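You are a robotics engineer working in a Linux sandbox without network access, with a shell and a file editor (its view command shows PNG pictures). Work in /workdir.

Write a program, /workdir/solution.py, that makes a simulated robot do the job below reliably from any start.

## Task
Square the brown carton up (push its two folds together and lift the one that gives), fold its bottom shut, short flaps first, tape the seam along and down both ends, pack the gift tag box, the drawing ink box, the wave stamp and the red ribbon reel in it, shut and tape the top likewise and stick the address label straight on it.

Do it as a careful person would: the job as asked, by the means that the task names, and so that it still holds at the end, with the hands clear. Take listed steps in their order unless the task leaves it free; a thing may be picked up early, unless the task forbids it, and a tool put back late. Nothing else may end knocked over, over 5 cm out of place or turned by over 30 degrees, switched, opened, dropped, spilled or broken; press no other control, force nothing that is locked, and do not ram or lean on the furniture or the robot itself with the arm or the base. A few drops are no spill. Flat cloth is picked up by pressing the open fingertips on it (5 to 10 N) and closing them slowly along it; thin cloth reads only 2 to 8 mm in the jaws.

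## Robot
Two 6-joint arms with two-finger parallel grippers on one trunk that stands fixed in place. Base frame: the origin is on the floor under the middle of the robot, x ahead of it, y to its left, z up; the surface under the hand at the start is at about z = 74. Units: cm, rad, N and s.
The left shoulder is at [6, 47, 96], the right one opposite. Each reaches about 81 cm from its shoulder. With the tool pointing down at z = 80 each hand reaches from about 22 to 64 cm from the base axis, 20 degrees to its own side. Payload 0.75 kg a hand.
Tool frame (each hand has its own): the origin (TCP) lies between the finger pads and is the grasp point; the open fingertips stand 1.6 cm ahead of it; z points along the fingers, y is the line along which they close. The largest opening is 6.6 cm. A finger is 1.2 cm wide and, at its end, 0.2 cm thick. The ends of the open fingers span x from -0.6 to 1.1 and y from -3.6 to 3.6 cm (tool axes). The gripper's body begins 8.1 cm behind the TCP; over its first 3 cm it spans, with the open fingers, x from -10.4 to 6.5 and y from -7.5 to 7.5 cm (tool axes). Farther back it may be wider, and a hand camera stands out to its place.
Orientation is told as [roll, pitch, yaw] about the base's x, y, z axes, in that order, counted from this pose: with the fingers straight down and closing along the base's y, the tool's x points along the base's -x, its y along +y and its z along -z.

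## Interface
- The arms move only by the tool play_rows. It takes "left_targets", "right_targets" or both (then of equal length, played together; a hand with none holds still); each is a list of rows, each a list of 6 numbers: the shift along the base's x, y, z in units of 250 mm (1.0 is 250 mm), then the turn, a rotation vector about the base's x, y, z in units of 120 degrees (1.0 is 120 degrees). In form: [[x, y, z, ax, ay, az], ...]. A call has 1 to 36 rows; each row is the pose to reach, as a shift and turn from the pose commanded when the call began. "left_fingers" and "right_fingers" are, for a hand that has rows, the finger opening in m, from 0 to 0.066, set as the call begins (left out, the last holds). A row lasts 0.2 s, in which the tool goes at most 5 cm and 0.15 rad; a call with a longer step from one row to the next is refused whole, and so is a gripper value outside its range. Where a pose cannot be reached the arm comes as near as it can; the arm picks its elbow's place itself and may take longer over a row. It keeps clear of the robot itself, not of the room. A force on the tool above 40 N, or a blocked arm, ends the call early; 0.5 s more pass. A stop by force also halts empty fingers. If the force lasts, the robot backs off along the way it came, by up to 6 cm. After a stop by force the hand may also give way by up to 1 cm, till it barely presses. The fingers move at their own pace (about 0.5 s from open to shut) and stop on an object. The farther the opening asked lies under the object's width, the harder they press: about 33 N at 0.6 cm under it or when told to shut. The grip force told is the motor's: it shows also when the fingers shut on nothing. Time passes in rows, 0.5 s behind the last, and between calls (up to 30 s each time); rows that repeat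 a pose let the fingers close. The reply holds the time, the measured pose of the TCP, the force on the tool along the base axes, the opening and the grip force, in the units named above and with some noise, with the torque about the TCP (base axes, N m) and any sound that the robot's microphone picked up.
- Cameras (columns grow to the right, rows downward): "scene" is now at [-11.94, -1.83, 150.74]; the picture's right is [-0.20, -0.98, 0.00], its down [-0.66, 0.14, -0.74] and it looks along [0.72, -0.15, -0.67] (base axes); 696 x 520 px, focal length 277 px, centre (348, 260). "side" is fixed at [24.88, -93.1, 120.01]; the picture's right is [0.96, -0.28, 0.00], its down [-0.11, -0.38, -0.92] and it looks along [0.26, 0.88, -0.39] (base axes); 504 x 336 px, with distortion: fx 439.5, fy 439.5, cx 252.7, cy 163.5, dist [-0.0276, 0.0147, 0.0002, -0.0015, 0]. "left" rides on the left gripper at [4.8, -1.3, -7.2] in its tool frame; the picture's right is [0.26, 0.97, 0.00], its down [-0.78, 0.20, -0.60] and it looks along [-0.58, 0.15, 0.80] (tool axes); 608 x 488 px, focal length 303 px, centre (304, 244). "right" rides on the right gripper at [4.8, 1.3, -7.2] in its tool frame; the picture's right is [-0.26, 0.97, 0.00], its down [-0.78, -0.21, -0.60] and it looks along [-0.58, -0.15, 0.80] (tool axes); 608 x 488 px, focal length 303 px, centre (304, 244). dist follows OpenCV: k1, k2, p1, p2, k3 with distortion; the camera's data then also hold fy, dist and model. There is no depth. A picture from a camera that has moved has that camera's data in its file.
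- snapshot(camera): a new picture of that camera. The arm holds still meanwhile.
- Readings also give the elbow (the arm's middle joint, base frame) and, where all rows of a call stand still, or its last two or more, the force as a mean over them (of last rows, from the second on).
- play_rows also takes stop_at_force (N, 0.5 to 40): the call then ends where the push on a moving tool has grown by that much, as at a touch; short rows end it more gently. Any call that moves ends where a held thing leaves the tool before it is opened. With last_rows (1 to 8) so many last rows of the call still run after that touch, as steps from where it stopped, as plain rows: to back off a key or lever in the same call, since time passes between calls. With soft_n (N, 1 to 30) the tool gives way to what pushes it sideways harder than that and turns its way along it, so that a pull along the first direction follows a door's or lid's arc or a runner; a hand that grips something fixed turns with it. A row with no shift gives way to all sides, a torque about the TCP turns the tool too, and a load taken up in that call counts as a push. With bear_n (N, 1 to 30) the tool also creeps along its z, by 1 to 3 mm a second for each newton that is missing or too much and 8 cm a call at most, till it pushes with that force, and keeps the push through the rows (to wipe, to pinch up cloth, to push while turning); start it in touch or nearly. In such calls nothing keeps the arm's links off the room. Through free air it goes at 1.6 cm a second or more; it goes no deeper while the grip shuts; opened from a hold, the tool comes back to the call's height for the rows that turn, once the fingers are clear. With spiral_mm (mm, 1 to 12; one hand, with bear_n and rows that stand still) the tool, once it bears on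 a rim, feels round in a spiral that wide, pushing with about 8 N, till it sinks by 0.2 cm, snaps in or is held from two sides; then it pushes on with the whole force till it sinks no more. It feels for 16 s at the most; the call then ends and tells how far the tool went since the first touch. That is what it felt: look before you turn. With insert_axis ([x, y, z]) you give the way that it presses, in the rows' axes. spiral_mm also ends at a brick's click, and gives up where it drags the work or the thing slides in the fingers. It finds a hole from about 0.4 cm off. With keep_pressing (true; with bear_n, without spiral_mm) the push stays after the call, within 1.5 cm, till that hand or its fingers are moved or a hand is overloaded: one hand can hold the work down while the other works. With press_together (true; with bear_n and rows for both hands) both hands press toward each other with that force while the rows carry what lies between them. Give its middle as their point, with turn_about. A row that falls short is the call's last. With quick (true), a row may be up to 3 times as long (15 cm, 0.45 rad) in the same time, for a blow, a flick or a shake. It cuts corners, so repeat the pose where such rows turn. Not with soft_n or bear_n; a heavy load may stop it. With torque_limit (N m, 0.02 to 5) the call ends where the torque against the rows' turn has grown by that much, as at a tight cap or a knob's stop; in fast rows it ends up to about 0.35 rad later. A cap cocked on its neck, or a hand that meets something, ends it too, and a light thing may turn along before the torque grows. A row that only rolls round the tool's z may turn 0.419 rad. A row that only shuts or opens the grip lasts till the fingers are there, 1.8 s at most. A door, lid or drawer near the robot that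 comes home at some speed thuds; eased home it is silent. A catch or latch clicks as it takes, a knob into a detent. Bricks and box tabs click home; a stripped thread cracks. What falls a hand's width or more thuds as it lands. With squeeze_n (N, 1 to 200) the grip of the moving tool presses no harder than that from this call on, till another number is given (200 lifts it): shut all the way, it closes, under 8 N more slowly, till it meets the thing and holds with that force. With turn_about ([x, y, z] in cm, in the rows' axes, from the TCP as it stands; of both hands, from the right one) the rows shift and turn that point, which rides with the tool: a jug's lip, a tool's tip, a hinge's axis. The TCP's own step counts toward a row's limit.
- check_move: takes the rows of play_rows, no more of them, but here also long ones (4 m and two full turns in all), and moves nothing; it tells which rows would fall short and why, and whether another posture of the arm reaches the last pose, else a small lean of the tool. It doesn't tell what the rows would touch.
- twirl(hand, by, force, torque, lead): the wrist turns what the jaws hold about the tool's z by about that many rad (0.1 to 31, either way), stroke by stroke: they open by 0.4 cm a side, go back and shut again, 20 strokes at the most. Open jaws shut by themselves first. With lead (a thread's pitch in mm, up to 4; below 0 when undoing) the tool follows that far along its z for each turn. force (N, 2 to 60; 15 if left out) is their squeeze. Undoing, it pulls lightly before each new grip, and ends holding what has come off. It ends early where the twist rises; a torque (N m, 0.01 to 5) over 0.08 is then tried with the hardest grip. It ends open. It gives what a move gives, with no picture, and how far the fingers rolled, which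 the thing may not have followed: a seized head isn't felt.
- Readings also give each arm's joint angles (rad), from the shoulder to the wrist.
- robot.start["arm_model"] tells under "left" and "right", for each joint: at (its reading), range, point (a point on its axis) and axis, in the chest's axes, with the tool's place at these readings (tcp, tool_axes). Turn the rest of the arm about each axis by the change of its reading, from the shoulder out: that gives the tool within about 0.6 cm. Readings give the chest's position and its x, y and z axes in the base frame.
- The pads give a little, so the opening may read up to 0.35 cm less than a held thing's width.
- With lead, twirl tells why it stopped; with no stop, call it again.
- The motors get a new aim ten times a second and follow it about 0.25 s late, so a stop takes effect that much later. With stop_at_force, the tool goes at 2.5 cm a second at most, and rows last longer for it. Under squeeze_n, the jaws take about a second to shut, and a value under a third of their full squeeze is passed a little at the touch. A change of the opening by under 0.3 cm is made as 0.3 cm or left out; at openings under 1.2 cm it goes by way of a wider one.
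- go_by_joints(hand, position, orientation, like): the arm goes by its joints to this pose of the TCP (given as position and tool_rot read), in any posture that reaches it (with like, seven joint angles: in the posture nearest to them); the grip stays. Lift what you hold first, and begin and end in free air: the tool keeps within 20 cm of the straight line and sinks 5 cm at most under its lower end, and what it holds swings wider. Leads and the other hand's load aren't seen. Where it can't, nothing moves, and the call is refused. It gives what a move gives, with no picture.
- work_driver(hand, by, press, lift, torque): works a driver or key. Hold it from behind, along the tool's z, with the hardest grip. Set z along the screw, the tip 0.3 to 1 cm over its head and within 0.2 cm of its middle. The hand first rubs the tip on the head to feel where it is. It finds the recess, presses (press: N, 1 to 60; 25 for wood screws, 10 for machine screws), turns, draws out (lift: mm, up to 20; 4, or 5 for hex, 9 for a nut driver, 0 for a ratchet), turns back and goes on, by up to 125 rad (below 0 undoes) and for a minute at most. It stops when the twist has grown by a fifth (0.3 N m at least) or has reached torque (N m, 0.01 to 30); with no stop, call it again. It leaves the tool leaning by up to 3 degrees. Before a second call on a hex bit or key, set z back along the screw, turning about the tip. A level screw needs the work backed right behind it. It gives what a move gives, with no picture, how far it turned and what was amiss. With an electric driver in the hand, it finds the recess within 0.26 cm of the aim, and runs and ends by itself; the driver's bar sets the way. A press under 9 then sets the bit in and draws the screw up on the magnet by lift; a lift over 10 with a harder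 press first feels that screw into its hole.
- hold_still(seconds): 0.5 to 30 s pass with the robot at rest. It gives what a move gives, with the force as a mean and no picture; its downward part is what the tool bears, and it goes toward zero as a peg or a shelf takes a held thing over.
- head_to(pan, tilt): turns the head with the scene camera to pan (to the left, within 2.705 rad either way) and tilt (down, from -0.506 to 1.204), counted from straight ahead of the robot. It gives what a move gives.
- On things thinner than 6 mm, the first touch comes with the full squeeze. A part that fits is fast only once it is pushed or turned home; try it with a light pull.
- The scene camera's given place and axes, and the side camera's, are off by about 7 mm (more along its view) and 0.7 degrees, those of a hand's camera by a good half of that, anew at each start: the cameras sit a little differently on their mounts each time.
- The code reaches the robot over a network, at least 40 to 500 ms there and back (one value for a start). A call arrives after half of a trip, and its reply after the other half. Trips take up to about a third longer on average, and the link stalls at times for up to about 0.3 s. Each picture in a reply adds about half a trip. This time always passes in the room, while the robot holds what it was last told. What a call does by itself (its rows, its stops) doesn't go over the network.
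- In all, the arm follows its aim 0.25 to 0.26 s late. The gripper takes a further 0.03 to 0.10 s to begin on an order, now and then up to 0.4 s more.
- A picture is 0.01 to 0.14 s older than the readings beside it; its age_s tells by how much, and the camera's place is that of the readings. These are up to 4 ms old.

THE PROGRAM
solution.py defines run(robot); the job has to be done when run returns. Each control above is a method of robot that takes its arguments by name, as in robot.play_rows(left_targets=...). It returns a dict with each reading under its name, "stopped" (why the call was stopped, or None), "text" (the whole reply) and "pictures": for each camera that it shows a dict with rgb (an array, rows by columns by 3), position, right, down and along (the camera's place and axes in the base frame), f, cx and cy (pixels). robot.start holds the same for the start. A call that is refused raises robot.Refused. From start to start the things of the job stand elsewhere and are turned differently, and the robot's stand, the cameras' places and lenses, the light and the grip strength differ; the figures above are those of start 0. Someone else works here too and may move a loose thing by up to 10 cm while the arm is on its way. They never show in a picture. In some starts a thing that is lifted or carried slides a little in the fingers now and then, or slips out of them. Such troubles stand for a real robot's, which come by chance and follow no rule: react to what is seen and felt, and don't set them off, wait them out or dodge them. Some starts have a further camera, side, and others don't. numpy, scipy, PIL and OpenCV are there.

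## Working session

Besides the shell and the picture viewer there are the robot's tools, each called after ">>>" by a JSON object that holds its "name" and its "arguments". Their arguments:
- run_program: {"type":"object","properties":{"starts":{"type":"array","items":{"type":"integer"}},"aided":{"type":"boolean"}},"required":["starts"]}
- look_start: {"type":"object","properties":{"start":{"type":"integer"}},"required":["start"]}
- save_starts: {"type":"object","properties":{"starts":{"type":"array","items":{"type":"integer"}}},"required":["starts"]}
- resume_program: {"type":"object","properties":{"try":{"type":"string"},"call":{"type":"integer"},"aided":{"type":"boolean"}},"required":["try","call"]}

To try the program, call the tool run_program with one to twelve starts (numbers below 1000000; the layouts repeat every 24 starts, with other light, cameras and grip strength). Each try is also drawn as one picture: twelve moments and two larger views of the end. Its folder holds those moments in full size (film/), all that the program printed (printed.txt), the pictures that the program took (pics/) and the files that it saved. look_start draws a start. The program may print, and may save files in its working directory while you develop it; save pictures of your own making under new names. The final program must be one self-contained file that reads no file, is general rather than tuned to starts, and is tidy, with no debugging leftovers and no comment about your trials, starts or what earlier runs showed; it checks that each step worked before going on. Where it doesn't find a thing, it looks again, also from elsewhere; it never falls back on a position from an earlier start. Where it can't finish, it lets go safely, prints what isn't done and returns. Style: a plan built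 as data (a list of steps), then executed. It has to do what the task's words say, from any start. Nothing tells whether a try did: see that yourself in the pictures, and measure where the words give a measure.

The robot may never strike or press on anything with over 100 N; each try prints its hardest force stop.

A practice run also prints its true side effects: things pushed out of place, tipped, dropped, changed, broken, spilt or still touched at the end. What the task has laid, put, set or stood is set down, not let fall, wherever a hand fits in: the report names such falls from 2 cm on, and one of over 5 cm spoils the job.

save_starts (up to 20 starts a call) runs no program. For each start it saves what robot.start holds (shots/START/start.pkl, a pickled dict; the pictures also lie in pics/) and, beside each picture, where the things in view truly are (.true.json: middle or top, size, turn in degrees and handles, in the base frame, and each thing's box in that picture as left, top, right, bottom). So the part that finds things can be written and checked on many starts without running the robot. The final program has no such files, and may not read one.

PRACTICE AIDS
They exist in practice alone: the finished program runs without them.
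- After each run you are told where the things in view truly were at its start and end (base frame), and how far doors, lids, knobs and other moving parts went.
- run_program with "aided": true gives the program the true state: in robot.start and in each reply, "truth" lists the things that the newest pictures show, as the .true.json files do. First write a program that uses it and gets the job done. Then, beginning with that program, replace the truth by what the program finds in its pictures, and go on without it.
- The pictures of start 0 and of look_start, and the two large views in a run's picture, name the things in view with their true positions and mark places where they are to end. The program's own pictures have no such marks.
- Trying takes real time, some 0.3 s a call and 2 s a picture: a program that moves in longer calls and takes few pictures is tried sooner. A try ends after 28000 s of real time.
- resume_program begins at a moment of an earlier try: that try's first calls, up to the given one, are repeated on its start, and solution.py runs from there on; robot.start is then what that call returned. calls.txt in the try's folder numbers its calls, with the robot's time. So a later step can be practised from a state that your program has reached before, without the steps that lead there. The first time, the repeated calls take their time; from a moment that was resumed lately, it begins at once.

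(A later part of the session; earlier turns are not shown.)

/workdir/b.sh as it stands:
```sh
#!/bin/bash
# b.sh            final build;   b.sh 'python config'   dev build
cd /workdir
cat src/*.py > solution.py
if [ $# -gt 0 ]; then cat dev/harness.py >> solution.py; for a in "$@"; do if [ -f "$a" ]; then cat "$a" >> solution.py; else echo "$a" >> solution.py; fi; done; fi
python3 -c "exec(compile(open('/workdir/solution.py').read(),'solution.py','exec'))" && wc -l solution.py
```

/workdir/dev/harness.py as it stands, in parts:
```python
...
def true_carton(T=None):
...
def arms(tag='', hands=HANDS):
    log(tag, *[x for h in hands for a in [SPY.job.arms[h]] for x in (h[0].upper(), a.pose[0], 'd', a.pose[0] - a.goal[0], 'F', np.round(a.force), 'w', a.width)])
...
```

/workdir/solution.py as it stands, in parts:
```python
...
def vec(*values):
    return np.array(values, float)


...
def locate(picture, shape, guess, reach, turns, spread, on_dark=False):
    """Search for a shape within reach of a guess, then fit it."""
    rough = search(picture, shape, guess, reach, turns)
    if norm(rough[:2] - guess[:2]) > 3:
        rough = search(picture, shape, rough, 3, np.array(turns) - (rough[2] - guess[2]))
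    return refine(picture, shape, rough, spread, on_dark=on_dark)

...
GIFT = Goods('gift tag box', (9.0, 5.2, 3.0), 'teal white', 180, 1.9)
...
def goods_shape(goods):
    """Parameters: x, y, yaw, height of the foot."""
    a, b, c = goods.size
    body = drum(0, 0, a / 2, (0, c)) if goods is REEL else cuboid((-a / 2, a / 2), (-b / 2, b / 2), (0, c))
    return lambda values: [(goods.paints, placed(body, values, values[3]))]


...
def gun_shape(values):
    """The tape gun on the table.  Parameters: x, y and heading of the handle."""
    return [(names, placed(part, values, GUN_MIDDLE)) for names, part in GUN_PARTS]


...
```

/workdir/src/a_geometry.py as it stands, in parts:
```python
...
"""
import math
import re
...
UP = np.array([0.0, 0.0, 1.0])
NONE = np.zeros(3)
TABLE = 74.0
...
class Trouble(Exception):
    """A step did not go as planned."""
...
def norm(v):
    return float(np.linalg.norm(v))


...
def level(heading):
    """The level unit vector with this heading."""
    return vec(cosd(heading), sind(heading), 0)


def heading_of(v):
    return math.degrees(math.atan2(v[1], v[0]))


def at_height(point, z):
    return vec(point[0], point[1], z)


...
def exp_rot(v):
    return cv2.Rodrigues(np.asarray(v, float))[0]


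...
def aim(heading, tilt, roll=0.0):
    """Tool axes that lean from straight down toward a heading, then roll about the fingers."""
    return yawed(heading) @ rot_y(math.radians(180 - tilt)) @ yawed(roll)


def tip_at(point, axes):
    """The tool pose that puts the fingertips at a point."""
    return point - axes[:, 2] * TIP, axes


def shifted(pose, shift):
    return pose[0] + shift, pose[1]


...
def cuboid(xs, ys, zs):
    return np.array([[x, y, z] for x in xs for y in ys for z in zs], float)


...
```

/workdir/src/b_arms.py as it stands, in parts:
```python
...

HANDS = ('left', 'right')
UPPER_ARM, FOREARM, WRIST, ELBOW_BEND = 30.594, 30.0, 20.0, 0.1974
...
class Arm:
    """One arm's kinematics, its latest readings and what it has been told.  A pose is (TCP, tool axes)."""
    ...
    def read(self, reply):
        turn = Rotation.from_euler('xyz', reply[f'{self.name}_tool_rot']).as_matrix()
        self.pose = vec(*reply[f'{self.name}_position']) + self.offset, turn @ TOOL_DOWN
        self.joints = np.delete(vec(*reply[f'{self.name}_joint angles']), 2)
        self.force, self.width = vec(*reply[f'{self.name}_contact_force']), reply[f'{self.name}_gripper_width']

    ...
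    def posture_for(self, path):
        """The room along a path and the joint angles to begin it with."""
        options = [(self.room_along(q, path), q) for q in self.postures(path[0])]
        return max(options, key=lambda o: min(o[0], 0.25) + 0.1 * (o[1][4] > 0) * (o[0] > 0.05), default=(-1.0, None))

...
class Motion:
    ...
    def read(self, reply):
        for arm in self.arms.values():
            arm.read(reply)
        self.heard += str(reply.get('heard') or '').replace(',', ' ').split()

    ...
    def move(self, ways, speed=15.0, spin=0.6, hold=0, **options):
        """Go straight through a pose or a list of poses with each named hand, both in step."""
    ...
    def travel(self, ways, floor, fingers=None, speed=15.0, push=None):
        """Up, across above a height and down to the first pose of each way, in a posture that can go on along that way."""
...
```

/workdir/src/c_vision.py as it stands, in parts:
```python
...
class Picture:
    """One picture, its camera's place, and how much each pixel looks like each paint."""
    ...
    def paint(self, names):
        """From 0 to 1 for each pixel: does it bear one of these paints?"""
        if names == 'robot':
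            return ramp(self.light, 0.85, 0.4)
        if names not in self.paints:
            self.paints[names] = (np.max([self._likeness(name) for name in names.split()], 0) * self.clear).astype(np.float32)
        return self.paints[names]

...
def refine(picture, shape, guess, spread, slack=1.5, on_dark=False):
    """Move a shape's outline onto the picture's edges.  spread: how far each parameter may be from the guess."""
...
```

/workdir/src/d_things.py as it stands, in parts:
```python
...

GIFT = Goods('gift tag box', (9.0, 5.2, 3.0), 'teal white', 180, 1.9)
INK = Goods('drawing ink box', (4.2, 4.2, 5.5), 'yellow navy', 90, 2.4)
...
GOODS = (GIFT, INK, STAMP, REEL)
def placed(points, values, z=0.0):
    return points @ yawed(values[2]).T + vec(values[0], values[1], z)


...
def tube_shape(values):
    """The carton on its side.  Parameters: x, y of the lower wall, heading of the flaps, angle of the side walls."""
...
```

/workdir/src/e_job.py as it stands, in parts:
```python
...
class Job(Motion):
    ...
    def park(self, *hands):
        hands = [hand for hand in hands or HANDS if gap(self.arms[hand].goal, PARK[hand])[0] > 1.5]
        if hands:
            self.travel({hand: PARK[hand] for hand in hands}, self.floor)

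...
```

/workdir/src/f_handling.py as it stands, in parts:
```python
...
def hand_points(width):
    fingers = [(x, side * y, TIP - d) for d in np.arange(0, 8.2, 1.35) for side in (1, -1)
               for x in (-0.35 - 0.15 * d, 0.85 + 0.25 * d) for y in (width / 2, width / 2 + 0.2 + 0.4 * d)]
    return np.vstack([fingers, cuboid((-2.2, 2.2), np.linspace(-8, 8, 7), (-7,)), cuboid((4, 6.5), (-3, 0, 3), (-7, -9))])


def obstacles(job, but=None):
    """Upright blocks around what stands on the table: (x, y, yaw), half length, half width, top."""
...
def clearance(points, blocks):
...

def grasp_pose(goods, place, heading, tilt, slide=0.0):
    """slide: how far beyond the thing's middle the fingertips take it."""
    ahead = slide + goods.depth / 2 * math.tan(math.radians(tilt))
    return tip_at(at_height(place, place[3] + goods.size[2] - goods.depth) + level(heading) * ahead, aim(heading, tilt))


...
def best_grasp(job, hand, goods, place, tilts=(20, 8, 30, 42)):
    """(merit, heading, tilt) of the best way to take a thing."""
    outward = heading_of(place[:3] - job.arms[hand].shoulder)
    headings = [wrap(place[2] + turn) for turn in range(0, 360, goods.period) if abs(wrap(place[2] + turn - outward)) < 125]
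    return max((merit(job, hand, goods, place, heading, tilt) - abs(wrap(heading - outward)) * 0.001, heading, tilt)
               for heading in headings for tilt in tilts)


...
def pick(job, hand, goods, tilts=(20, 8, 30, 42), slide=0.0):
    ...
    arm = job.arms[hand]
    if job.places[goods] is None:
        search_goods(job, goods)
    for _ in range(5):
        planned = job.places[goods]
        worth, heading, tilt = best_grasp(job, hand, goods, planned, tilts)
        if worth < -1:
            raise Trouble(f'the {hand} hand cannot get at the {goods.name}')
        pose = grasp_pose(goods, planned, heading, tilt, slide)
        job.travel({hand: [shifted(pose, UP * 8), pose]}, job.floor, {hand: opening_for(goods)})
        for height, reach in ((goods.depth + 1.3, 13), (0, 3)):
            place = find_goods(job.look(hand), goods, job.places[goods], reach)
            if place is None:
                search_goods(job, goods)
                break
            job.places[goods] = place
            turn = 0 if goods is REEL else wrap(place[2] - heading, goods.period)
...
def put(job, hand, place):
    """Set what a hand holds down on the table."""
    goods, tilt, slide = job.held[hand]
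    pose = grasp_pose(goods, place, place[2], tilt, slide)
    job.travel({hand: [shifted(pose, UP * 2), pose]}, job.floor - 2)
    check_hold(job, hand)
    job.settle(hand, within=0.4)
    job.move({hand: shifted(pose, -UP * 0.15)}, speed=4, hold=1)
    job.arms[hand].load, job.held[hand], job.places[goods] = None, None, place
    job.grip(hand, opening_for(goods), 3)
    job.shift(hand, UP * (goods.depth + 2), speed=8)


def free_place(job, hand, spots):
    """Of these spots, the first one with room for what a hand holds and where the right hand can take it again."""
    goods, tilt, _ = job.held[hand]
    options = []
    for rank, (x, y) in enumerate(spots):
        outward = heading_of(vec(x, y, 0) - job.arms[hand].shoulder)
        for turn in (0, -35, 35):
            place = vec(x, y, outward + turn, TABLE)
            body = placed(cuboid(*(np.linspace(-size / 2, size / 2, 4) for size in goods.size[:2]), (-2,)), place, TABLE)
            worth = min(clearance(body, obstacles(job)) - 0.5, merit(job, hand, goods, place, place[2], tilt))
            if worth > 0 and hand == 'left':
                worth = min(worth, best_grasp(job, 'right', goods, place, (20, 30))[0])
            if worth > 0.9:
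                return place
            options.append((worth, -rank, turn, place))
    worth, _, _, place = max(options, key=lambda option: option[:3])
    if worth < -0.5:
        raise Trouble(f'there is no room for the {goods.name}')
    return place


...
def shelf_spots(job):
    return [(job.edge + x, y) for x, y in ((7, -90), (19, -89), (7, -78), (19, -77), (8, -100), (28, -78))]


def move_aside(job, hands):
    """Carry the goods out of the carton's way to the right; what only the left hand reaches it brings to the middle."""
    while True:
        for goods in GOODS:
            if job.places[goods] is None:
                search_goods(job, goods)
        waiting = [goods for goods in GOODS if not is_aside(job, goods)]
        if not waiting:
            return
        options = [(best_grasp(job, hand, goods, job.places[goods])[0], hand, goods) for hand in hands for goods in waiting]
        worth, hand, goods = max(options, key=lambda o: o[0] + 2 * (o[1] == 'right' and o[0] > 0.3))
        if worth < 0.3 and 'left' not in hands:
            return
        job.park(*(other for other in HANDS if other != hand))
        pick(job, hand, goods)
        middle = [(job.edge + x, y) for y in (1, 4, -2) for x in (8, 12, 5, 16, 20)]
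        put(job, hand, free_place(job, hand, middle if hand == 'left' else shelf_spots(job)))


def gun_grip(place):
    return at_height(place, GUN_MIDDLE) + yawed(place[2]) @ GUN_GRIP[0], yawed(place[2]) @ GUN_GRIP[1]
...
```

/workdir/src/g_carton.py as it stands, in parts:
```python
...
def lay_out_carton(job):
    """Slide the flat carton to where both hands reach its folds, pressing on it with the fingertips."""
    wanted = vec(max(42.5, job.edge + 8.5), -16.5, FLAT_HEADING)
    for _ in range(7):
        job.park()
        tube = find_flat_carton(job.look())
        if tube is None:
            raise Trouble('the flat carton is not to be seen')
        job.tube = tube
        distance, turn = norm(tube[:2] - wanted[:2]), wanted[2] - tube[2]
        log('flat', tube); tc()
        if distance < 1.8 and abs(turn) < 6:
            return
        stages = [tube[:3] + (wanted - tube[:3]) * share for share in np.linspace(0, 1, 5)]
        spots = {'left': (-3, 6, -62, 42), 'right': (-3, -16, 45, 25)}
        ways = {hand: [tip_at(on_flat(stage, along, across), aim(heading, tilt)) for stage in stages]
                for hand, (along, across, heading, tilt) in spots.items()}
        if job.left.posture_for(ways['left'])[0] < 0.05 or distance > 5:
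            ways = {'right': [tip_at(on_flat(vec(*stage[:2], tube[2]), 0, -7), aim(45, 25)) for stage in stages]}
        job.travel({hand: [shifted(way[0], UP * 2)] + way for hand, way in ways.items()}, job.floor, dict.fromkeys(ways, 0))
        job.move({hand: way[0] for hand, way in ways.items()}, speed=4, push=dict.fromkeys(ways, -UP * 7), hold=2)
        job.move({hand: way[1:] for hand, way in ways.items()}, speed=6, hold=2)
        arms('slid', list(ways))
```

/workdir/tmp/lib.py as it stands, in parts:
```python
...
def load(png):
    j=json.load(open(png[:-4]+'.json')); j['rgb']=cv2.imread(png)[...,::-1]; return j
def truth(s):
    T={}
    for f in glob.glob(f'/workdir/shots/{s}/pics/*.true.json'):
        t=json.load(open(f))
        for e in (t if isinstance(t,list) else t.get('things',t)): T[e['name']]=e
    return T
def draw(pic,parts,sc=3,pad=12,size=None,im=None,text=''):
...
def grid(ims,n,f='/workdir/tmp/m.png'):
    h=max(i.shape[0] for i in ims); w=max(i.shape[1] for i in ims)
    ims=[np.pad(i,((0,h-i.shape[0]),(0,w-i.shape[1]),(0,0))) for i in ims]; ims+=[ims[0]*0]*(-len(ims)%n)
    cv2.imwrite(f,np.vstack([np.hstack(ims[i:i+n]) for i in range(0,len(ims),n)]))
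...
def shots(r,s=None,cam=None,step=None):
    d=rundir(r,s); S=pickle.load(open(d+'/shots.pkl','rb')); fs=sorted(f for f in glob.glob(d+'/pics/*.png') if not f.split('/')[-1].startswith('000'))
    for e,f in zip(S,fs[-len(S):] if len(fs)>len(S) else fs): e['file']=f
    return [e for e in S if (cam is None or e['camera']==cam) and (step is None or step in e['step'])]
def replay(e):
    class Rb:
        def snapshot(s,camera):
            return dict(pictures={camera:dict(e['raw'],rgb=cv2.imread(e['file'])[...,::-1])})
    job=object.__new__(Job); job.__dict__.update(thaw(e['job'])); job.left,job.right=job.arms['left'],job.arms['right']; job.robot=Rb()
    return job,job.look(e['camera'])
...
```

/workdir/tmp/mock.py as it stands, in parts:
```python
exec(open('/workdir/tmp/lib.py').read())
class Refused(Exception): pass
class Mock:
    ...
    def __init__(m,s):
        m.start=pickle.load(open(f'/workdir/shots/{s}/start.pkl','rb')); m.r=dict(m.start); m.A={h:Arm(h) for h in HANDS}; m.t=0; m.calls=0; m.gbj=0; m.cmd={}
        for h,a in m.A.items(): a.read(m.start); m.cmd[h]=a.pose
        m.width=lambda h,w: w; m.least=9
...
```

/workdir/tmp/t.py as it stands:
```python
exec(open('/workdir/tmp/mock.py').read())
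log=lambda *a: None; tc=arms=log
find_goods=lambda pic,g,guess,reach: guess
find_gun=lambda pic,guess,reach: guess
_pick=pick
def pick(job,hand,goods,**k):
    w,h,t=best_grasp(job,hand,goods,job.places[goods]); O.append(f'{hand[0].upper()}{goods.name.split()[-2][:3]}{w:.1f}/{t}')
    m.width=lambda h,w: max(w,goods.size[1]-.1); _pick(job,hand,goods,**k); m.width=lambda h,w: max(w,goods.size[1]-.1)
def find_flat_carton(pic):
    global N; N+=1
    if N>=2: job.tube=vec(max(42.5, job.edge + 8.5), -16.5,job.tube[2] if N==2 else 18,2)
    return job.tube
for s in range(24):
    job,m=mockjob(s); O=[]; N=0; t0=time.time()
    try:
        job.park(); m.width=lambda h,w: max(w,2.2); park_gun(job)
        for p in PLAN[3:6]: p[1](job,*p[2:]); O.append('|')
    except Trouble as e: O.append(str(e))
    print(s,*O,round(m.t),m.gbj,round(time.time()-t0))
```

View /workdir/tmp/m.png

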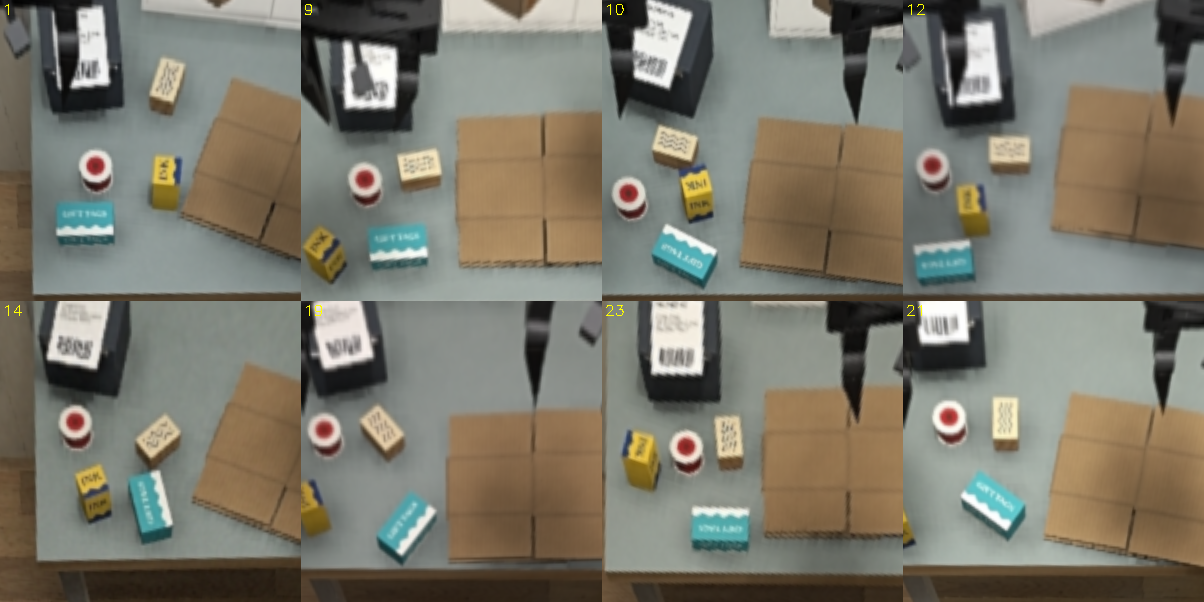

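```bash
cd /workdir; python3 - <<'EOF'
p='/workdir/src/f_handling.py'; s=open(p).read()
s=s.replace('''def free_place(job, hand, spots):''','''def room_for(job, goods, place):
    body = placed(cuboid(*(np.linspace(-size / 2, size / 2, 4) for size in goods.size[:2]), (-2,)), place, TABLE)
    return min(clearance(body, obstacles(job, goods)), body[:, 0].min() - job.edge)


def slide(job, ways, force):
    """Press with shut fingertips at the first pose of each way and drag what is under them along it."""
    job.travel({hand: [shifted(way[0], UP * 2)] + way for hand, way in ways.items()}, job.floor, dict.fromkeys(ways, 0))
    job.move({hand: way[0] for hand, way in ways.items()}, speed=4, push=dict.fromkeys(ways, -UP * force), hold=2)
    job.move({hand: way[1:] for hand, way in ways.items()}, speed=6, hold=2)
    job.move({hand: shifted(way[-1], UP * 2.5) for hand, way in ways.items()}, speed=8, push=dict.fromkeys(ways, NONE))


def rake(job, goods):
    """Slide a thing that no hand can take to where one can."""
    place, options = job.places[goods], []
    top = at_height(place, place[3] + goods.size[2] + 0.2)
    for by in (level(heading) * distance for distance in (6, 10, 15) for heading in range(90, 271, 30)):
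        target = place + np.append(by, 0)
        if room_for(job, goods, target) < 0.5 or room_for(job, goods, (place + target) / 2) < -0.5:
            continue
        worth = max(best_grasp(job, hand, goods, target)[0] for hand in HANDS)
        for hand, tilt, turn in itertools.product(HANDS, (28, 38, 48), (0, -25, 25)):
            axes = aim(heading_of(top - job.arms[hand].shoulder) + turn, tilt)
            way = [tip_at(top + by * share, axes) for share in (0, 0.5, 1)]
            clear = min(clearance(tcp + hand_points(0) @ axes.T, obstacles(job, goods)) for tcp, _ in way)
            if clear > 0.3 and job.arms[hand].posture_for([shifted(way[0], UP * 6)] + way)[0] > 0.04:
                options.append((worth + min(clear, 1.5) * 0.3 - norm(by) * 0.01 - tilt * 0.003, hand, way, target))
    if not options:
        raise Trouble(f'no hand can get at the {goods.name}')
    _, hand, way, target = max(options, key=lambda option: option[0])
    log('rake', goods.name, hand, place, target)
    job.park(OTHER[hand])
    slide(job, {hand: way}, 4)
    job.places[goods] = target


def free_place(job, hand, spots):''')
s=s.replace('''            body = placed(cuboid(*(np.linspace(-size / 2, size / 2, 4) for size in goods.size[:2]), (-2,)), place, TABLE)
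            worth = min(clearance(body, obstacles(job)) - 0.5, merit''','''            worth = min(room_for(job, goods, place) - 0.5, merit''')
s=s.replace('''    while True:
        for goods in GOODS:''','''    for _ in range(16):
        for goods in GOODS:''')
s=s.replace('''        if worth < 0.3 and 'left' not in hands:
            return
        job.park(*(other for other in HANDS if other != hand))
''','''        if worth < 0.3:
            if 'left' not in hands:
                return
            rake(job, goods)
            continue
        job.park(OTHER[hand])
''')
s=s.replace('''shelf_spots(job)))

''','''shelf_spots(job)))
    raise Trouble('the goods are still in the way')

''')
s=s.replace("slide=0.0","beyond=0.0").replace('"""slide: how','"""beyond: how').replace("ahead = slide +","ahead = beyond +").replace("tilt, slide)","tilt, beyond)").replace("tilt, slide =","tilt, beyond =")
open(p,'w').write(s)
p='/workdir/src/g_carton.py'; s=open(p).read()
i=s.index("        job.travel({hand: [shifted(way[0], UP * 2)]")
s=s[:i]+"        slide(job, ways, 7)\n    raise Trouble('the flat carton does not slide into place')\n"
open(p,'w').write(s)
EOF
sed -i "s/^HANDS = ('left', 'right')$/HANDS = ('left', 'right')\nOTHER = {'left': 'right', 'right': 'left'}/" src/b_arms.py; sed -i 's/^import math$/import itertools\nimport math/' src/a_geometry.py
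sed -i "s/^log=lambda \*a: None; tc=arms=log/log=lambda *a: a[0]=='rake' and O.append(str(a[2:])); tc=arms=lambda *a: None/; s/for s in range(24)/for s in (1,9,10,12,14,19,23)/" tmp/t.py; python3 tmp/t.py | sed 's/array//g'; ./b.sh ''
```

```text
1 Rink1.3/20 Rtag1.1/30 Rrib1.1/42 | | ('right', ([ 62.5,  -5.3, -18. ,  74. ]), ([ 49.51,   2.2 , -18.  ,  74.  ])) Lwav1.2/30 Rwav1.2/20 | 191 0 1
9 Rtag1.2/30 Rink1.0/42 | | Lrib1.3/20 Rrib1.3/20 ('left', ([50.5,  2. , 99. , 74. ]), ([44.5,  2. , 99. , 74. ])) Rwav1.1/30 | 189 0 1
10 Rtag1.3/20 Rink1.1/42 | | Lrib1.3/20 Rrib1.3/20 ('left', ([  52.2,    9.1, -107. ,   74. ]), ([  46.2,    9.1, -107. ,   74. ])) Rwav1.0/42 | 187 0 1
12 Rink1.0/42 Rtag1.0/42 | | Lrib1.3/20 Rrib1.3/20 ('left', ([ 51.7,   4.8, -90. ,  74. ]), ([ 45.7,   4.8, -90. ,  74. ])) Rwav1.1/42 | 189 0 1
14 Rtag1.3/20 Rink1.1/42 | | Lrib1.3/20 Rrib1.3/20 ('right', ([ 52.9,  -3.4, -51. ,  74. ]), ([ 47.9 ,   5.26, -51.  ,  74.  ])) Lwav1.3/20 Rwav1.2/30 | 208 0 1
19 | | Lrib1.3/20 Rrib1.2/30 Ltag1.3/20 Rtag1.0/30 Link1.3/20 Rink1.3/20 ('left', ([56. , 10.3, 41. , 74. ]), ([51.  , 18.96, 41.  , 74.  ])) Lwav1.2/20 Rwav1.0/30 | 250 0 1
23 Rtag1.2/20 | | Link1.3/20 Rink1.3/20 Lrib1.3/20 Rrib1.3/20 ('left', ([  55.1,    1.5, -175. ,   74. ]), ([  50.1 ,   10.16, -175.  ,   74.  ])) Lwav1.3/20 Rwav1.0/20 | 226 0 1
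1268 solution.py
```

```bash
cd /workdir; python3 - <<'EOF'
p='/workdir/src/f_handling.py'; s=open(p).read()
s=s.replace("""        if room_for(job, goods, target) < 0.5 or room_for(job, goods, (place + target) / 2) < -0.5:
            continue
""","""        on_table = target[1] <= max(place[1], job.label[1] + 2)
        if not on_table or room_for(job, goods, target) < 0.5 or room_for(job, goods, (place + target) / 2) < -0.5:
            continue
""")
open(p,'w').write(s)
EOF
python3 tmp/t.py | sed 's/array//g' | tail -2; ./b.sh ''
```

```text
19 | | Lrib1.3/20 Rrib1.2/30 Ltag1.3/20 Rtag1.0/30 Link1.3/20 Rink1.3/20 ('left', ([56. , 10.3, 41. , 74. ]), ([50.8, 13.3, 41. , 74. ])) Lwav1.2/20 Rwav1.0/30 | 250 0 1
23 Rtag1.2/20 | | Link1.3/20 Rink1.3/20 Lrib1.3/20 Rrib1.3/20 ('left', ([  55.1,    1.5, -175. ,   74. ]), ([  50.1 ,   10.16, -175.  ,   74.  ])) Lwav1.3/20 Rwav1.0/20 | 226 0 1
1269 solution.py
```

>>> {"name": "run_program", "arguments": {"starts": [1,10,16], "aided": true}}

```text
start 1: the program ran to its end; ended at 118 s after 46 calls; force stops 0; side effects: none; picture: runs/065_start1/film.png
truly, at the start (base frame, cm): brown carton middle [50.2, -20.8, 74.2], turned -111.0 degrees; gift tag box middle [40.3, 7.9, 75.5], turned -90.0 degrees; brown carton inside top [46.1, -19.2, 81.3], turned -111.0 degrees; drawing ink box middle [45.8, -5.0, 76.7], turned -5.0 degrees; wave stamp middle [62.5, -5.3, 75.3], turned -18.0 degrees; red ribbon reel middle [49.1, 6.2, 75.2], turned 113.0 degrees; address label middle [62.4, 7.8, 81.5], turned -85.0 degrees; brown carton back bottom flap middle [37.1, -30.7, 75.1], turned to 0.0 degrees (shut 90.0, open 0.0); brown carton front bottom flap middle [42.2, -17.7, 74.2], turned to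 0.0 degrees (shut 90.0, open 0.0); brown carton right bottom flap middle [36.3, -33.6, 74.4], turned to -0.0 degrees (shut 90.0, open 0.0); brown carton left bottom flap middle [43.7, -15.0, 74.8], turned to 0.0 degrees (shut 90.0, open 0.0); brown carton back wall middle [45.1, -33.8, 75.1], turned to 178.0 degrees (shut 90.0, open 0.0); brown carton left wall middle [51.3, -18.0, 74.8], turned to 2.0 degrees (shut 90.0, open 0.0); brown carton back top flap middle [53.1, -37.0, 75.1], turned to 0.0 degrees (shut 90.0, open 0.0); brown carton front top flap middle [58.3, -24.0, 74.2], turned to 0.0 degrees (shut 90.0, open 0.0); brown carton left top flap middle [59.0, -21.0, 74.8], turned to 0.0 degrees (shut 90.0, open 0.0)
truly, at the end (base frame, cm): brown carton middle [50.2, -20.8, 74.2], turned -111.0 degrees; gift tag box middle [40.3, 7.9, 75.5], turned -90.0 degrees; brown carton inside top [46.1, -19.2, 81.3], turned -111.0 degrees; drawing ink box middle [45.8, -5.0, 76.7], turned -5.0 degrees; wave stamp middle [62.5, -5.3, 75.3], turned -18.0 degrees; red ribbon reel middle [49.1, 6.2, 75.2], turned 113.0 degrees; address label middle [62.4, 7.8, 81.5], turned -85.0 degrees; brown carton right bottom flap middle [36.3, -33.6, 74.4], turned to -0.0 degrees (shut 90.0, open 0.0); brown carton right wall middle [44.0, -36.7, 74.4], turned to 2.0 degrees (shut 90.0, open 0.0); brown carton back wall middle [45.1, -33.8, 75.1], turned to 178.0 degrees (shut 90.0, open 0.0); brown carton back bottom flap middle [37.1, -30.7, 75.1], turned to 0.0 degrees (shut 90.0, open 0.0); brown carton right top flap middle [51.7, -39.7, 74.4], turned to -0.0 degrees (shut 90.0, open 0.0); blue tape gun middle [55.4, -56.1, 76.9], turned 11.0 degrees; brown carton back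 top flap middle [53.1, -37.0, 75.1], turned to 0.0 degrees (shut 90.0, open 0.0)
truly, parts that move: brown carton back bottom flap turns from 90 (shut) to 0 (open) degrees: 0 at the start, 0 to 0 on the way, 0 at the end; brown carton front bottom flap turns from 90 (shut) to 0 (open) degrees: 0 at the start, 0 to 0 on the way, 0 at the end; brown carton right bottom flap turns from 90 (shut) to 0 (open) degrees: -0 at the start, -0 to -0 on the way, -0 at the end; brown carton left bottom flap turns from 90 (shut) to 0 (open) degrees: 0 at the start, 0 to 0 on the way, 0 at the end; brown carton back wall turns from 90 (shut) to 0 (open) degrees: 178 at the start, 178 to 178 on the way, 178 at the end; brown carton left wall turns from 90 (shut) to 0 (open) degrees: 2 at the start, 2 to 2 on the way, 2 at the end; brown carton back top flap turns from 90 (shut) to 0 (open) degrees: 0 at the start, 0 to 0 on the way, 0 at the end; brown carton front top flap turns from 90 (shut) to 0 (open) degrees: 0 at the start, 0 to 0 on the way, 0 at the end
  13 offsets [0.9 0.9 0. ] [ 1.9 -0.4  0. ] mounts [-0.1 -0.   0. ] [ 0.2  0.  -0.3]
#9 t13 sight the cameras
#10 t13 find the things
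  20 gun [ 45.5 -58.1   9.2] None ([[46.5, -59.6, 76.9]], 11.0)
  32 gun [ 45.5 -58.1   9.2] None ([[46.5, -59.6, 76.9]], 11.0)
  44 gun [ 45.5 -58.1   9.1] None ([[46.5, -59.6, 76.9]], 11.0)
  56 gun [ 45.5 -58.1   9.2] None ([[46.5, -59.6, 76.9]], 11.0)
  62 TROUBLE in move the tape gun aside : the tape gun is not to be found ['park_gun:1111', 'take_gun:1087']
  72 gun [ 45.5 -58.1   9.2] None ([[46.5, -59.6, 76.9]], 11.0)
  84 gun [ 45.5 -58.1   9.1] None ([[46.5, -59.6, 76.9]], 11.0)
  96 gun [ 45.5 -58.1   9.1] None ([[46.5, -59.6, 76.9]], 11.0)
  108 gun [ 45.5 -58.1   9.2] None ([[46.5, -59.6, 76.9]], 11.0)
  114 TROUBLE in move the tape gun aside : the tape gun is not to be found ['park_gun:1111', 'take_gun:1087']
Not done: move the tape gun aside
pictures 20

start 10: the program ran to its end; ended at 156 s after 67 calls; force stops 0; side effects: none; picture: runs/065_start10/film.png
truly, at the start (base frame, cm): brown carton middle [45.2, -12.2, 74.2], turned -98.0 degrees; gift tag box middle [35.0, 7.8, 75.5], turned 63.0 degrees; brown carton inside top [40.8, -11.6, 81.3], turned -98.0 degrees; drawing ink box middle [44.0, 5.8, 76.7], turned 105.0 degrees; wave stamp middle [52.2, 9.1, 75.3], turned -107.0 degrees; red ribbon reel middle [44.5, 16.5, 75.2], turned 88.0 degrees; address label middle [62.5, 11.3, 81.5], turned -108.0 degrees; brown carton front bottom flap middle [36.6, -11.0, 74.2], turned to 0.0 degrees (shut 90.0, open 0.0); brown carton back bottom flap middle [34.7, -24.9, 75.1], turned to 0.0 degrees (shut 90.0, open 0.0); brown carton left bottom flap middle [37.4, -8.1, 74.8], turned to 0.0 degrees (shut 90.0, open 0.0); brown carton right bottom flap middle [34.7, -27.9, 74.4], turned to -0.0 degrees (shut 90.0,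 open 0.0); brown carton left wall middle [45.6, -9.2, 74.8], turned to 2.0 degrees (shut 90.0, open 0.0); brown carton back wall middle [43.2, -26.1, 75.1], turned to 178.0 degrees (shut 90.0, open 0.0); brown carton left top flap middle [53.8, -10.4, 74.8], turned to 0.0 degrees (shut 90.0, open 0.0); brown carton front top flap middle [53.7, -13.4, 74.2], turned to 0.0 degrees (shut 90.0, open 0.0); brown carton back top flap middle [51.8, -27.3, 75.1], turned to 0.0 degrees (shut 90.0, open 0.0)
truly, at the end (base frame, cm): brown carton middle [45.2, -12.2, 74.2], turned -98.0 degrees; gift tag box middle [35.0, 7.8, 75.5], turned 63.0 degrees; brown carton inside top [40.8, -11.6, 81.3], turned -98.0 degrees; drawing ink box middle [44.0, 5.8, 76.7], turned 105.0 degrees; wave stamp middle [52.2, 9.1, 75.3], turned -107.0 degrees; red ribbon reel middle [44.5, 16.5, 75.2], turned 88.0 degrees; address label middle [62.5, 11.3, 81.5], turned -108.0 degrees; blue tape gun middle [51.5, -60.1, 76.9], turned 3.0 degrees; brown carton right bottom flap middle [34.7, -27.9, 74.4], turned to -0.0 degrees (shut 90.0, open 0.0); brown carton right wall middle [42.8, -29.1, 74.4], turned to 2.0 degrees (shut 90.0, open 0.0); brown carton back bottom flap middle [34.7, -24.9, 75.1], turned to 0.0 degrees (shut 90.0, open 0.0); brown carton back wall middle [43.2, -26.1, 75.1], turned to 178.0 degrees (shut 90.0, open 0.0); brown carton right top flap middle [51.0, -30.2, 74.4], turned to -0.0 degrees (shut 90.0, open 0.0); brown carton back top flap middle [51.8, -27.3, 75.1], turned to 0.0 degrees (shut 90.0, open 0.0)
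truly, parts that move: brown carton front bottom flap turns from 90 (shut) to 0 (open) degrees: 0 at the start, 0 to 0 on the way, 0 at the end; brown carton back bottom flap turns from 90 (shut) to 0 (open) degrees: 0 at the start, 0 to 0 on the way, 0 at the end; brown carton left bottom flap turns from 90 (shut) to 0 (open) degrees: 0 at the start, 0 to 0 on the way, 0 at the end; brown carton right bottom flap turns from 90 (shut) to 0 (open) degrees: -0 at the start, -0 to -0 on the way, -0 at the end; brown carton left wall turns from 90 (shut) to 0 (open) degrees: 2 at the start, 2 to 2 on the way, 2 at the end; brown carton back wall turns from 90 (shut) to 0 (open) degrees: 178 at the start, 178 to 178 on the way, 178 at the end; brown carton left top flap turns from 90 (shut) to 0 (open) degrees: 0 at the start, 0 to 0 on the way, 0 at the end; brown carton front top flap turns from 90 (shut) to 0 (open) degrees: 0 at the start, 0 to 0 on the way, 0 at the end
  14 offsets [0.2 0.6 0. ] [0.7 1.6 0. ] mounts [ 0.4 -0.2 -0.3] [ 0.2 -0.  -0.4]
#9 t14 sight the cameras
#10 t14 find the things
  22 gun [ 45.3 -55.2  14.3] [ 44.4 -56.3  15.8] ([[44.4, -55.2, 76.9]], 16.0)
#22 t38 move the tape gun aside
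  95 TROUBLE in move the near goods aside : the gift tag box does not stay where it is seen ['move_aside:1063', 'pick:959']
  152 TROUBLE in move the near goods aside : the gift tag box does not stay where it is seen ['move_aside:1063', 'pick:959']
Not done: move the near goods aside
pictures 25

start 16: the program ran to its end; ended at 116 s after 49 calls; force stops 0; side effects: none; picture: runs/065_start16/film.png
truly, at the start (base frame, cm): brown carton middle [44.0, -8.9, 74.2], turned -96.0 degrees; gift tag box middle [31.6, 12.9, 75.5], turned 161.0 degrees; brown carton inside top [39.6, -8.4, 81.3], turned -96.0 degrees; drawing ink box middle [32.4, 22.5, 76.7], turned 101.0 degrees; wave stamp middle [42.7, 10.4, 75.3], turned 177.0 degrees; red ribbon reel middle [43.6, 17.3, 75.2], turned -77.0 degrees; address label middle [53.5, 11.9, 81.5], turned -104.0 degrees; brown carton left bottom flap middle [36.1, -5.0, 74.8], turned to 0.0 degrees (shut 90.0, open 0.0); brown carton front bottom flap middle [35.4, -7.9, 74.2], turned to 0.0 degrees (shut 90.0, open 0.0); brown carton back bottom flap middle [33.9, -21.8, 75.1], turned to 0.0 degrees (shut 90.0, open 0.0); brown carton left wall middle [44.3, -5.9, 74.8], turned to 2.0 degrees (shut 90.0, open 0.0); brown carton back wall middle [42.5, -22.8, 75.1], turned to 178.0 degrees (shut 90.0, open 0.0); brown carton left top flap middle [52.5, -6.8, 74.8], turned to 0.0 degrees (shut 90.0, open 0.0); brown carton front top flap middle [52.6, -9.8, 74.2], turned to 0.0 degrees (shut 90.0, open 0.0); brown carton back top flap middle [51.1, -23.7, 75.1], turned to 0.0 degrees (shut 90.0, open 0.0); label feeder middle [56.1, 11.3, 77.7], turned -104.0 degrees
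truly, at the end (base frame, cm): brown carton middle [44.0, -8.9, 74.2], turned -96.0 degrees; gift tag box middle [31.6, 12.9, 75.5], turned 161.0 degrees; brown carton inside top [39.6, -8.4, 81.3], turned -96.0 degrees; drawing ink box middle [32.4, 22.5, 76.7], turned 101.0 degrees; wave stamp middle [42.7, 10.4, 75.3], turned 177.0 degrees; red ribbon reel middle [43.6, 17.3, 75.2], turned -77.0 degrees; address label middle [53.5, 11.9, 81.5], turned -104.0 degrees; blue tape gun middle [50.6, -45.8, 76.9], turned 20.0 degrees; brown carton right wall middle [42.2, -25.8, 74.4], turned to 2.0 degrees (shut 90.0, open 0.0); label feeder middle [56.1, 11.3, 77.7], turned -104.0 degrees; brown carton back bottom flap middle [33.9, -21.8, 75.1], turned to 0.0 degrees (shut 90.0, open 0.0); brown carton back wall middle [42.5, -22.8, 75.1], turned to 178.0 degrees (shut 90.0, open 0.0); brown carton right top flap middle [50.4, -26.7, 74.4], turned to -0.0 degrees (shut 90.0, open 0.0); brown carton back top flap middle [51.1, -23.7, 75.1], turned to 0.0 degrees (shut 90.0, open 0.0); brown carton left bottom flap middle [36.1, -5.0, 74.8], turned to 0.0 degrees (shut 90.0, open 0.0)
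truly, parts that move: brown carton left bottom flap turns from 90 (shut) to 0 (open) degrees: 0 at the start, 0 to 0 on the way, 0 at the end; brown carton front bottom flap turns from 90 (shut) to 0 (open) degrees: 0 at the start, 0 to 0 on the way, 0 at the end; brown carton back bottom flap turns from 90 (shut) to 0 (open) degrees: 0 at the start, 0 to 0 on the way, 0 at the end; brown carton left wall turns from 90 (shut) to 0 (open) degrees: 2 at the start, 2 to 2 on the way, 2 at the end; brown carton back wall turns from 90 (shut) to 0 (open) degrees: 178 at the start, 178 to 178 on the way, 178 at the end; brown carton left top flap turns from 90 (shut) to 0 (open) degrees: 0 at the start, 0 to 0 on the way, 0 at the end; brown carton front top flap turns from 90 (shut) to 0 (open) degrees: 0 at the start, 0 to 0 on the way, 0 at the end; brown carton back top flap turns from 90 (shut) to 0 (open) degrees: 0 at the start, 0 to 0 on the way, 0 at the end
  15 offsets [3.7 1.1 0. ] [3.8 0.4 0. ] mounts [-0.1 -0.2  0.3] [-0.4 -0.2  0.4]
#12 t15 sight the cameras
#13 t15 find the things
  21 gun [ 41.5 -50.7  24.3] None ([[42.4, -50.6, 76.9]], 20.0)
  33 gun [ 41.5 -50.7  24.1] None ([[42.4, -50.6, 76.9]], 20.0)
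  44 gun [ 40.9 -49.7  19.1] None ([[42.4, -50.6, 76.9]], 20.0)
  56 gun [ 41.5 -50.7  24.1] None ([[42.4, -50.6, 76.9]], 20.0)
  62 TROUBLE in move the tape gun aside : the tape gun is not to be found ['park_gun:1111', 'take_gun:1087']
  71 gun [ 41.6 -50.7  24.2] None ([[42.4, -50.6, 76.9]], 20.0)
  83 gun [ 41.5 -50.7  24.1] None ([[42.4, -50.6, 76.9]], 20.0)
  95 gun [ 41.5 -50.7  24.2] None ([[42.4, -50.6, 76.9]], 20.0)
  107 gun [ 41.6 -50.8  24.3] None ([[42.4, -50.6, 76.9]], 20.0)
  113 TROUBLE in move the tape gun aside : the tape gun is not to be found ['park_gun:1111', 'take_gun:1087']
Not done: move the tape gun aside
pictures 21
```

```bash
cd /workdir; for d in runs/065*; do stat -c '%y %n' $d/solution.py $d/steps.pkl $d/shots.pkl $d/film.png | cut -c12-20,36-; done; cat > tmp/t.py <<'EOF'
exec(open('/workdir/tmp/lib.py').read())
ims=[]
for s in (1,16,10):
    e=shots(65,s,'right','gun')[0]; job,pic=replay(e); t=e['truth']['blue tape gun']
    f=locate(pic, gun_shape, job.gun, 12, range(-45, 46, 5), (2, 2, 6)); print(f)
    ims.append(draw(pic,gun_shape(vec(*t['handles'][0][:2],t['yaw'])),size=500))
for e in shots(65,10,None,'near')[:3]:
    job,pic=replay(e); t=e['truth']['gift tag box']
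    f=locate(pic, goods_shape(GIFT), vec(*t['centre'][:2],0,74), 12, range(0,180,15), (2, 2, 15,0)); print(e['camera'],f,job.places[GIFT],job.right.pose[0])
    ims.append(draw(pic,goods_shape(GIFT)(f.values),size=500,pad=60))
grid(ims,3)
EOF
python3 tmp/t.py
```

```text
15:41:16. runs/065_start1/solution.py
15:41:42. runs/065_start1/steps.pkl
15:44:48. runs/065_start1/shots.pkl
00:00:00. runs/065_start1/film.png
15:41:12. runs/065_start10/solution.py
15:42:26. runs/065_start10/steps.pkl
15:45:37. runs/065_start10/shots.pkl
00:00:00. runs/065_start10/film.png
15:41:17. runs/065_start16/solution.py
15:41:50. runs/065_start16/steps.pkl
15:44:48. runs/065_start16/shots.pkl
00:00:00. runs/065_start16/film.png
Fit(values=array([ 46.87, -59.74,  15.35]), edges=np.float64(0.46830985915492956), fill=0.7573593258857727, shown=0.6543778801843319)
Fit(values=array([ 40.86, -51.97,  20.22]), edges=np.float64(0.3626062322946176), fill=0.7138712406158447, shown=0.8114942528735632)
Fit(values=array([ 44.39, -56.32,  15.81]), edges=np.float64(0.6524390243902439), fill=0.7897253632545471, shown=0.7592592592592593)
right Fit(values=array([35.16, 10.23, 61.95, 74.  ]), edges=np.float64(0.4540229885057471), fill=0.8227907419204712, shown=0.6932270916334662) [35.19  7.66 62.98 74.  ] [34.84  7.52 84.89]
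scene Fit(values=array([35.19,  7.65, 62.9 , 74.  ]), edges=np.float64(0.8691588785046729), fill=0.7423208951950073, shown=1.0) None [ 34.06 -51.86 103.09]
right Fit(values=array([35.18, 10.14, 61.87, 74.  ]), edges=np.float64(0.46540880503144655), fill=0.8285092711448669, shown=0.636) [35.2   7.65 62.93 74.  ] [34.61  7.76 84.81]
```

View /workdir/tmp/m.png

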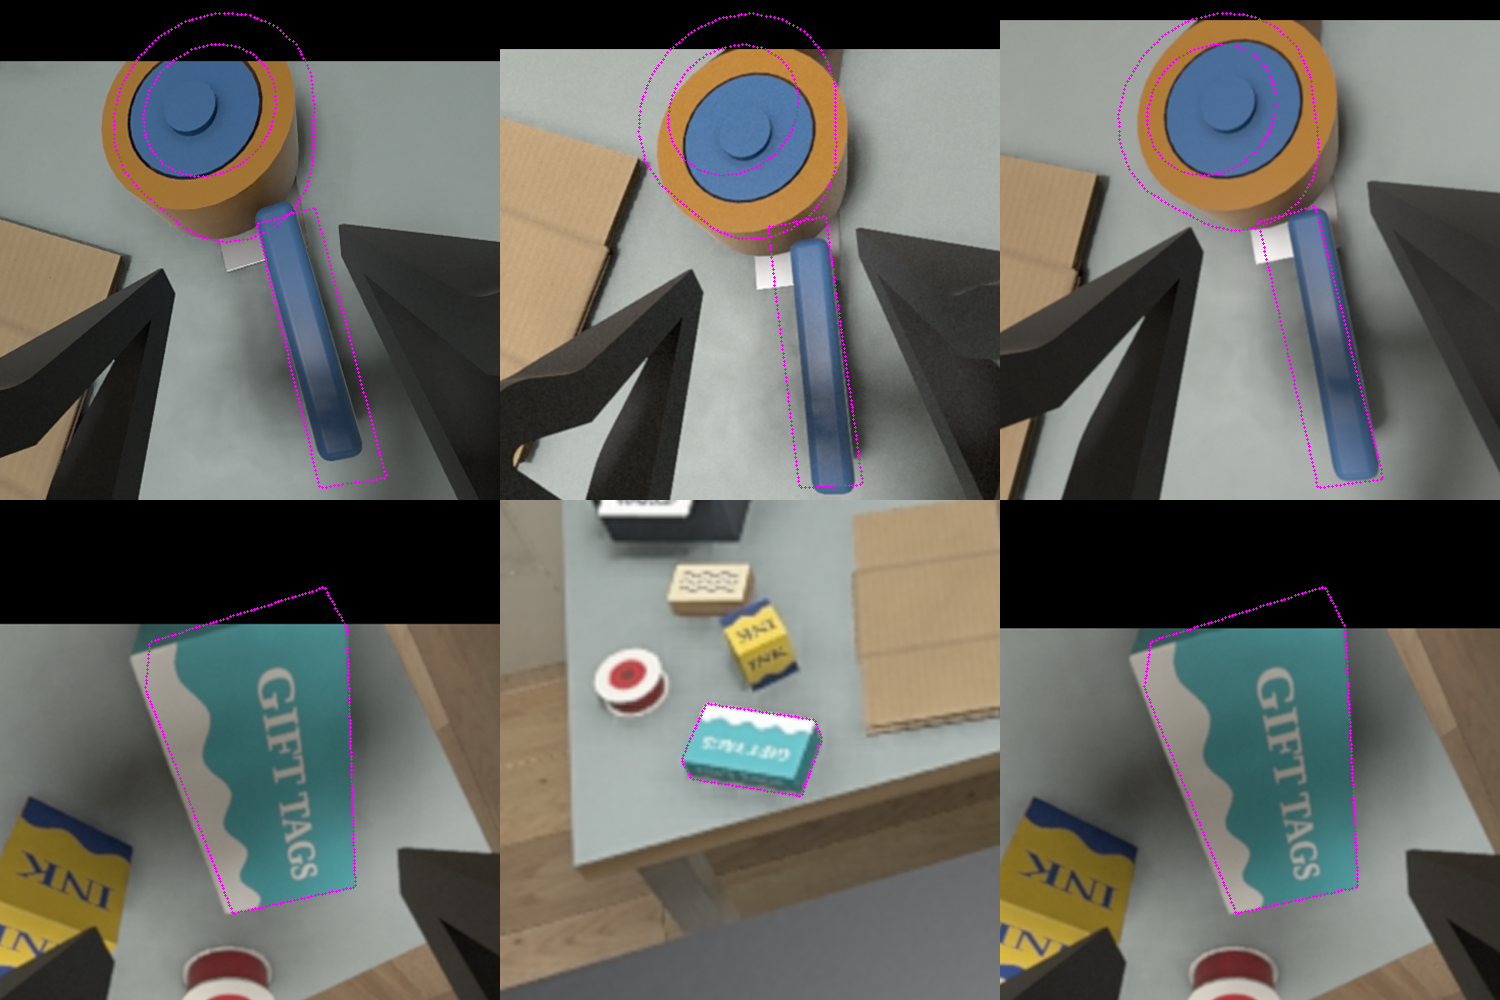

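```bash
cd /workdir; cat > tmp/t.py <<'EOF'
exec(open('/workdir/tmp/lib.py').read())
def pnp(pic,pose,T):
    base=[p for g in GOODS if g.name in T for p in goods_shape(g)(vec(*T[g.name]['centre'][:2],T[g.name]['yaw'],74))]
    c,K,_,_=true_carton(T); base+=tube_shape(vec(*(c+K[:,0]*-7)[:2],heading_of(K[:,0])+90,2))
    base=[(n,p) for n,p in base if ((p-pic.eye)@pic.axes[:,2]).min()>2]
    sh=lambda v:[(n,pose[0]+(p-pose[0]-v[:3])@exp_rot(np.radians(v[3:]))) for n,p in base]
    best=None
    for a in (-4,0,4):
        for b in (-4,0,4):
            f=refine(pic,sh,vec(0,0,0,a,b,0),(1,1,1,4,4,4),slack=2); f=refine(pic,sh,f.values,(1,1,1,4,4,4),slack=1)
            if best is None or f.edges>best.edges: best=f
    return best,sh
ims=[]
for s in (0,1,2,3,4,5,7,8,10,16):
    st=pickle.load(open(f'shots/{s}/start.pkl','rb')); T=truth(s); o=[]
    for h in HANDS:
        a=Arm(h); a.read(st); pic=Picture(st['pictures'][h]); f,sh=pnp(pic,a.pose,T); o+=[h[0],f.values[:3].round(1),f.values[3:].round(1),round(f.edges,2)]
    print(s,*o)
for e in shots(65,10,'right','near')[:1]:
    job,pic=replay(e); f,sh=pnp(pic,job.right.pose,truth(10)); print(f,job.right.offset)
EOF
python3 tmp/t.py
```

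```text
0 l [ 0.5  0.6 -0.3] [1.1 0.6 2.1] 0.81 r [0.2 0.1 0.5] [0.7 1.9 0.7] 0.75
1 l [ 0.3 -0.3  0.6] [0.2 2.7 1.7] 0.87 r [-0.2  0.1 -0.2] [2.5 2.2 1.2] 0.82
2 l [0.3 0.2 0.2] [-0.2  0.5  3.8] 0.77 r [ 0.2 -0.1  0.4] [ 0.5  0.2 -0.8] 0.78
3 l [0.3 0.  0.4] [ 1.5 -0.4  1.5] 0.79 r [ 0.5 -0.  -0.3] [-2.6 -1.9  0.9] 0.92
4 l [0.5 0.2 0.2] [ 1.1  0.2 -0.1] 0.89 r [-0.9  0.5  0.6] [ 0.9 -2.1 -1.5] 0.71
5 l [0. 0. 0.] [-4. -4.  0.] 0.0 r [0.8 0.7 0.8] [-8.7 -2.   1.8] 0.77
7 l [-0.2  0.1 -0.1] [-2.4  2.7 -1.6] 0.78 r [-0.4  0.6  0.3] [-0.  -2.6  3.3] 0.8
8 l [ 0.9  0.1 -1.2] [ 2.2 -1.7 -0.8] 0.83 r [ 0.7 -0.3  0.1] [ 1.2  0.5 -2.8] 0.89
10 l [ 0.7  0.4 -0.3] [ 0.5 -2.5 -1.5] 0.78 r [ 0.9 -0.6 -0.2] [-3.4  1.4  0.4] 0.76
16 l [0.2 0.7 1. ] [-1.9  2.8 -0.5] 0.91 r [-0.1  0.2  1. ] [-1.5  3.4  2.1] 0.76
Fit(values=array([ 0.27, -1.16, -0.28, -4.18,  0.93,  1.32]), edges=np.float64(0.8404255319148937), fill=0.7955695390701294, shown=0.5606361829025845) [0.27 0.46 0.  ]
```

```bash
cd /workdir; cat > tmp/t.py <<'EOF'
exec(open('/workdir/tmp/lib.py').read())
e=shots(65,10,'right','near')[0]; job,pic=replay(e); print(pic.table)
f=lambda im:(np.dstack([im]*3).clip(0,1)*255).astype(np.uint8)
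ims=[pic.rgb[...,::-1].astype(np.uint8),f(pic.paint('teal white')),f(pic.light/1.5),f(pic.hue[...,0]*3+.3),f(pic.hue[...,1]*3+.5),f(pic.clear)]
grid([cv2.resize(i,None,fx=.6,fy=.6,interpolation=cv2.INTER_AREA) for i in ims],3)
for r,c in ((60,200),(130,230),(200,260),(60,150),(130,180),(250,240),(100,420),(230,400),(60,300)): print(r,c,pic.rgb[r-3:r+3,c-3:c+3].mean((0,1)).round(),pic.hue[r-3:r+3,c-3:c+3].mean((0,1)).round(3),pic.light[r,c].round(2))
EOF
python3 tmp/t.py
```

```text
(-0.04132509231567383, -0.04145240783691406, 135.77511596679688)
60 200 [74. 77. 72.] [ 0.01 -0.02] 0.56
130 230 [47. 48. 43.] [ 0.03 -0.05] 0.35
200 260 [103. 108. 103.] [ 0. -0.] 0.79
60 150 [94. 98. 93.] [ 0.   -0.01] 0.72
130 180 [42. 45. 44.] [-0.02  0.04] 0.34
250 240 [124. 130. 124.] [ 0. -0.] 0.96
100 420 [103. 109. 104.] [-0.01  0.  ] 0.81
230 400 [134. 136. 128.] [ 0.03 -0.02] 1.04
60 300 [33. 77. 77.] [-0.69  0.05] 0.58
```

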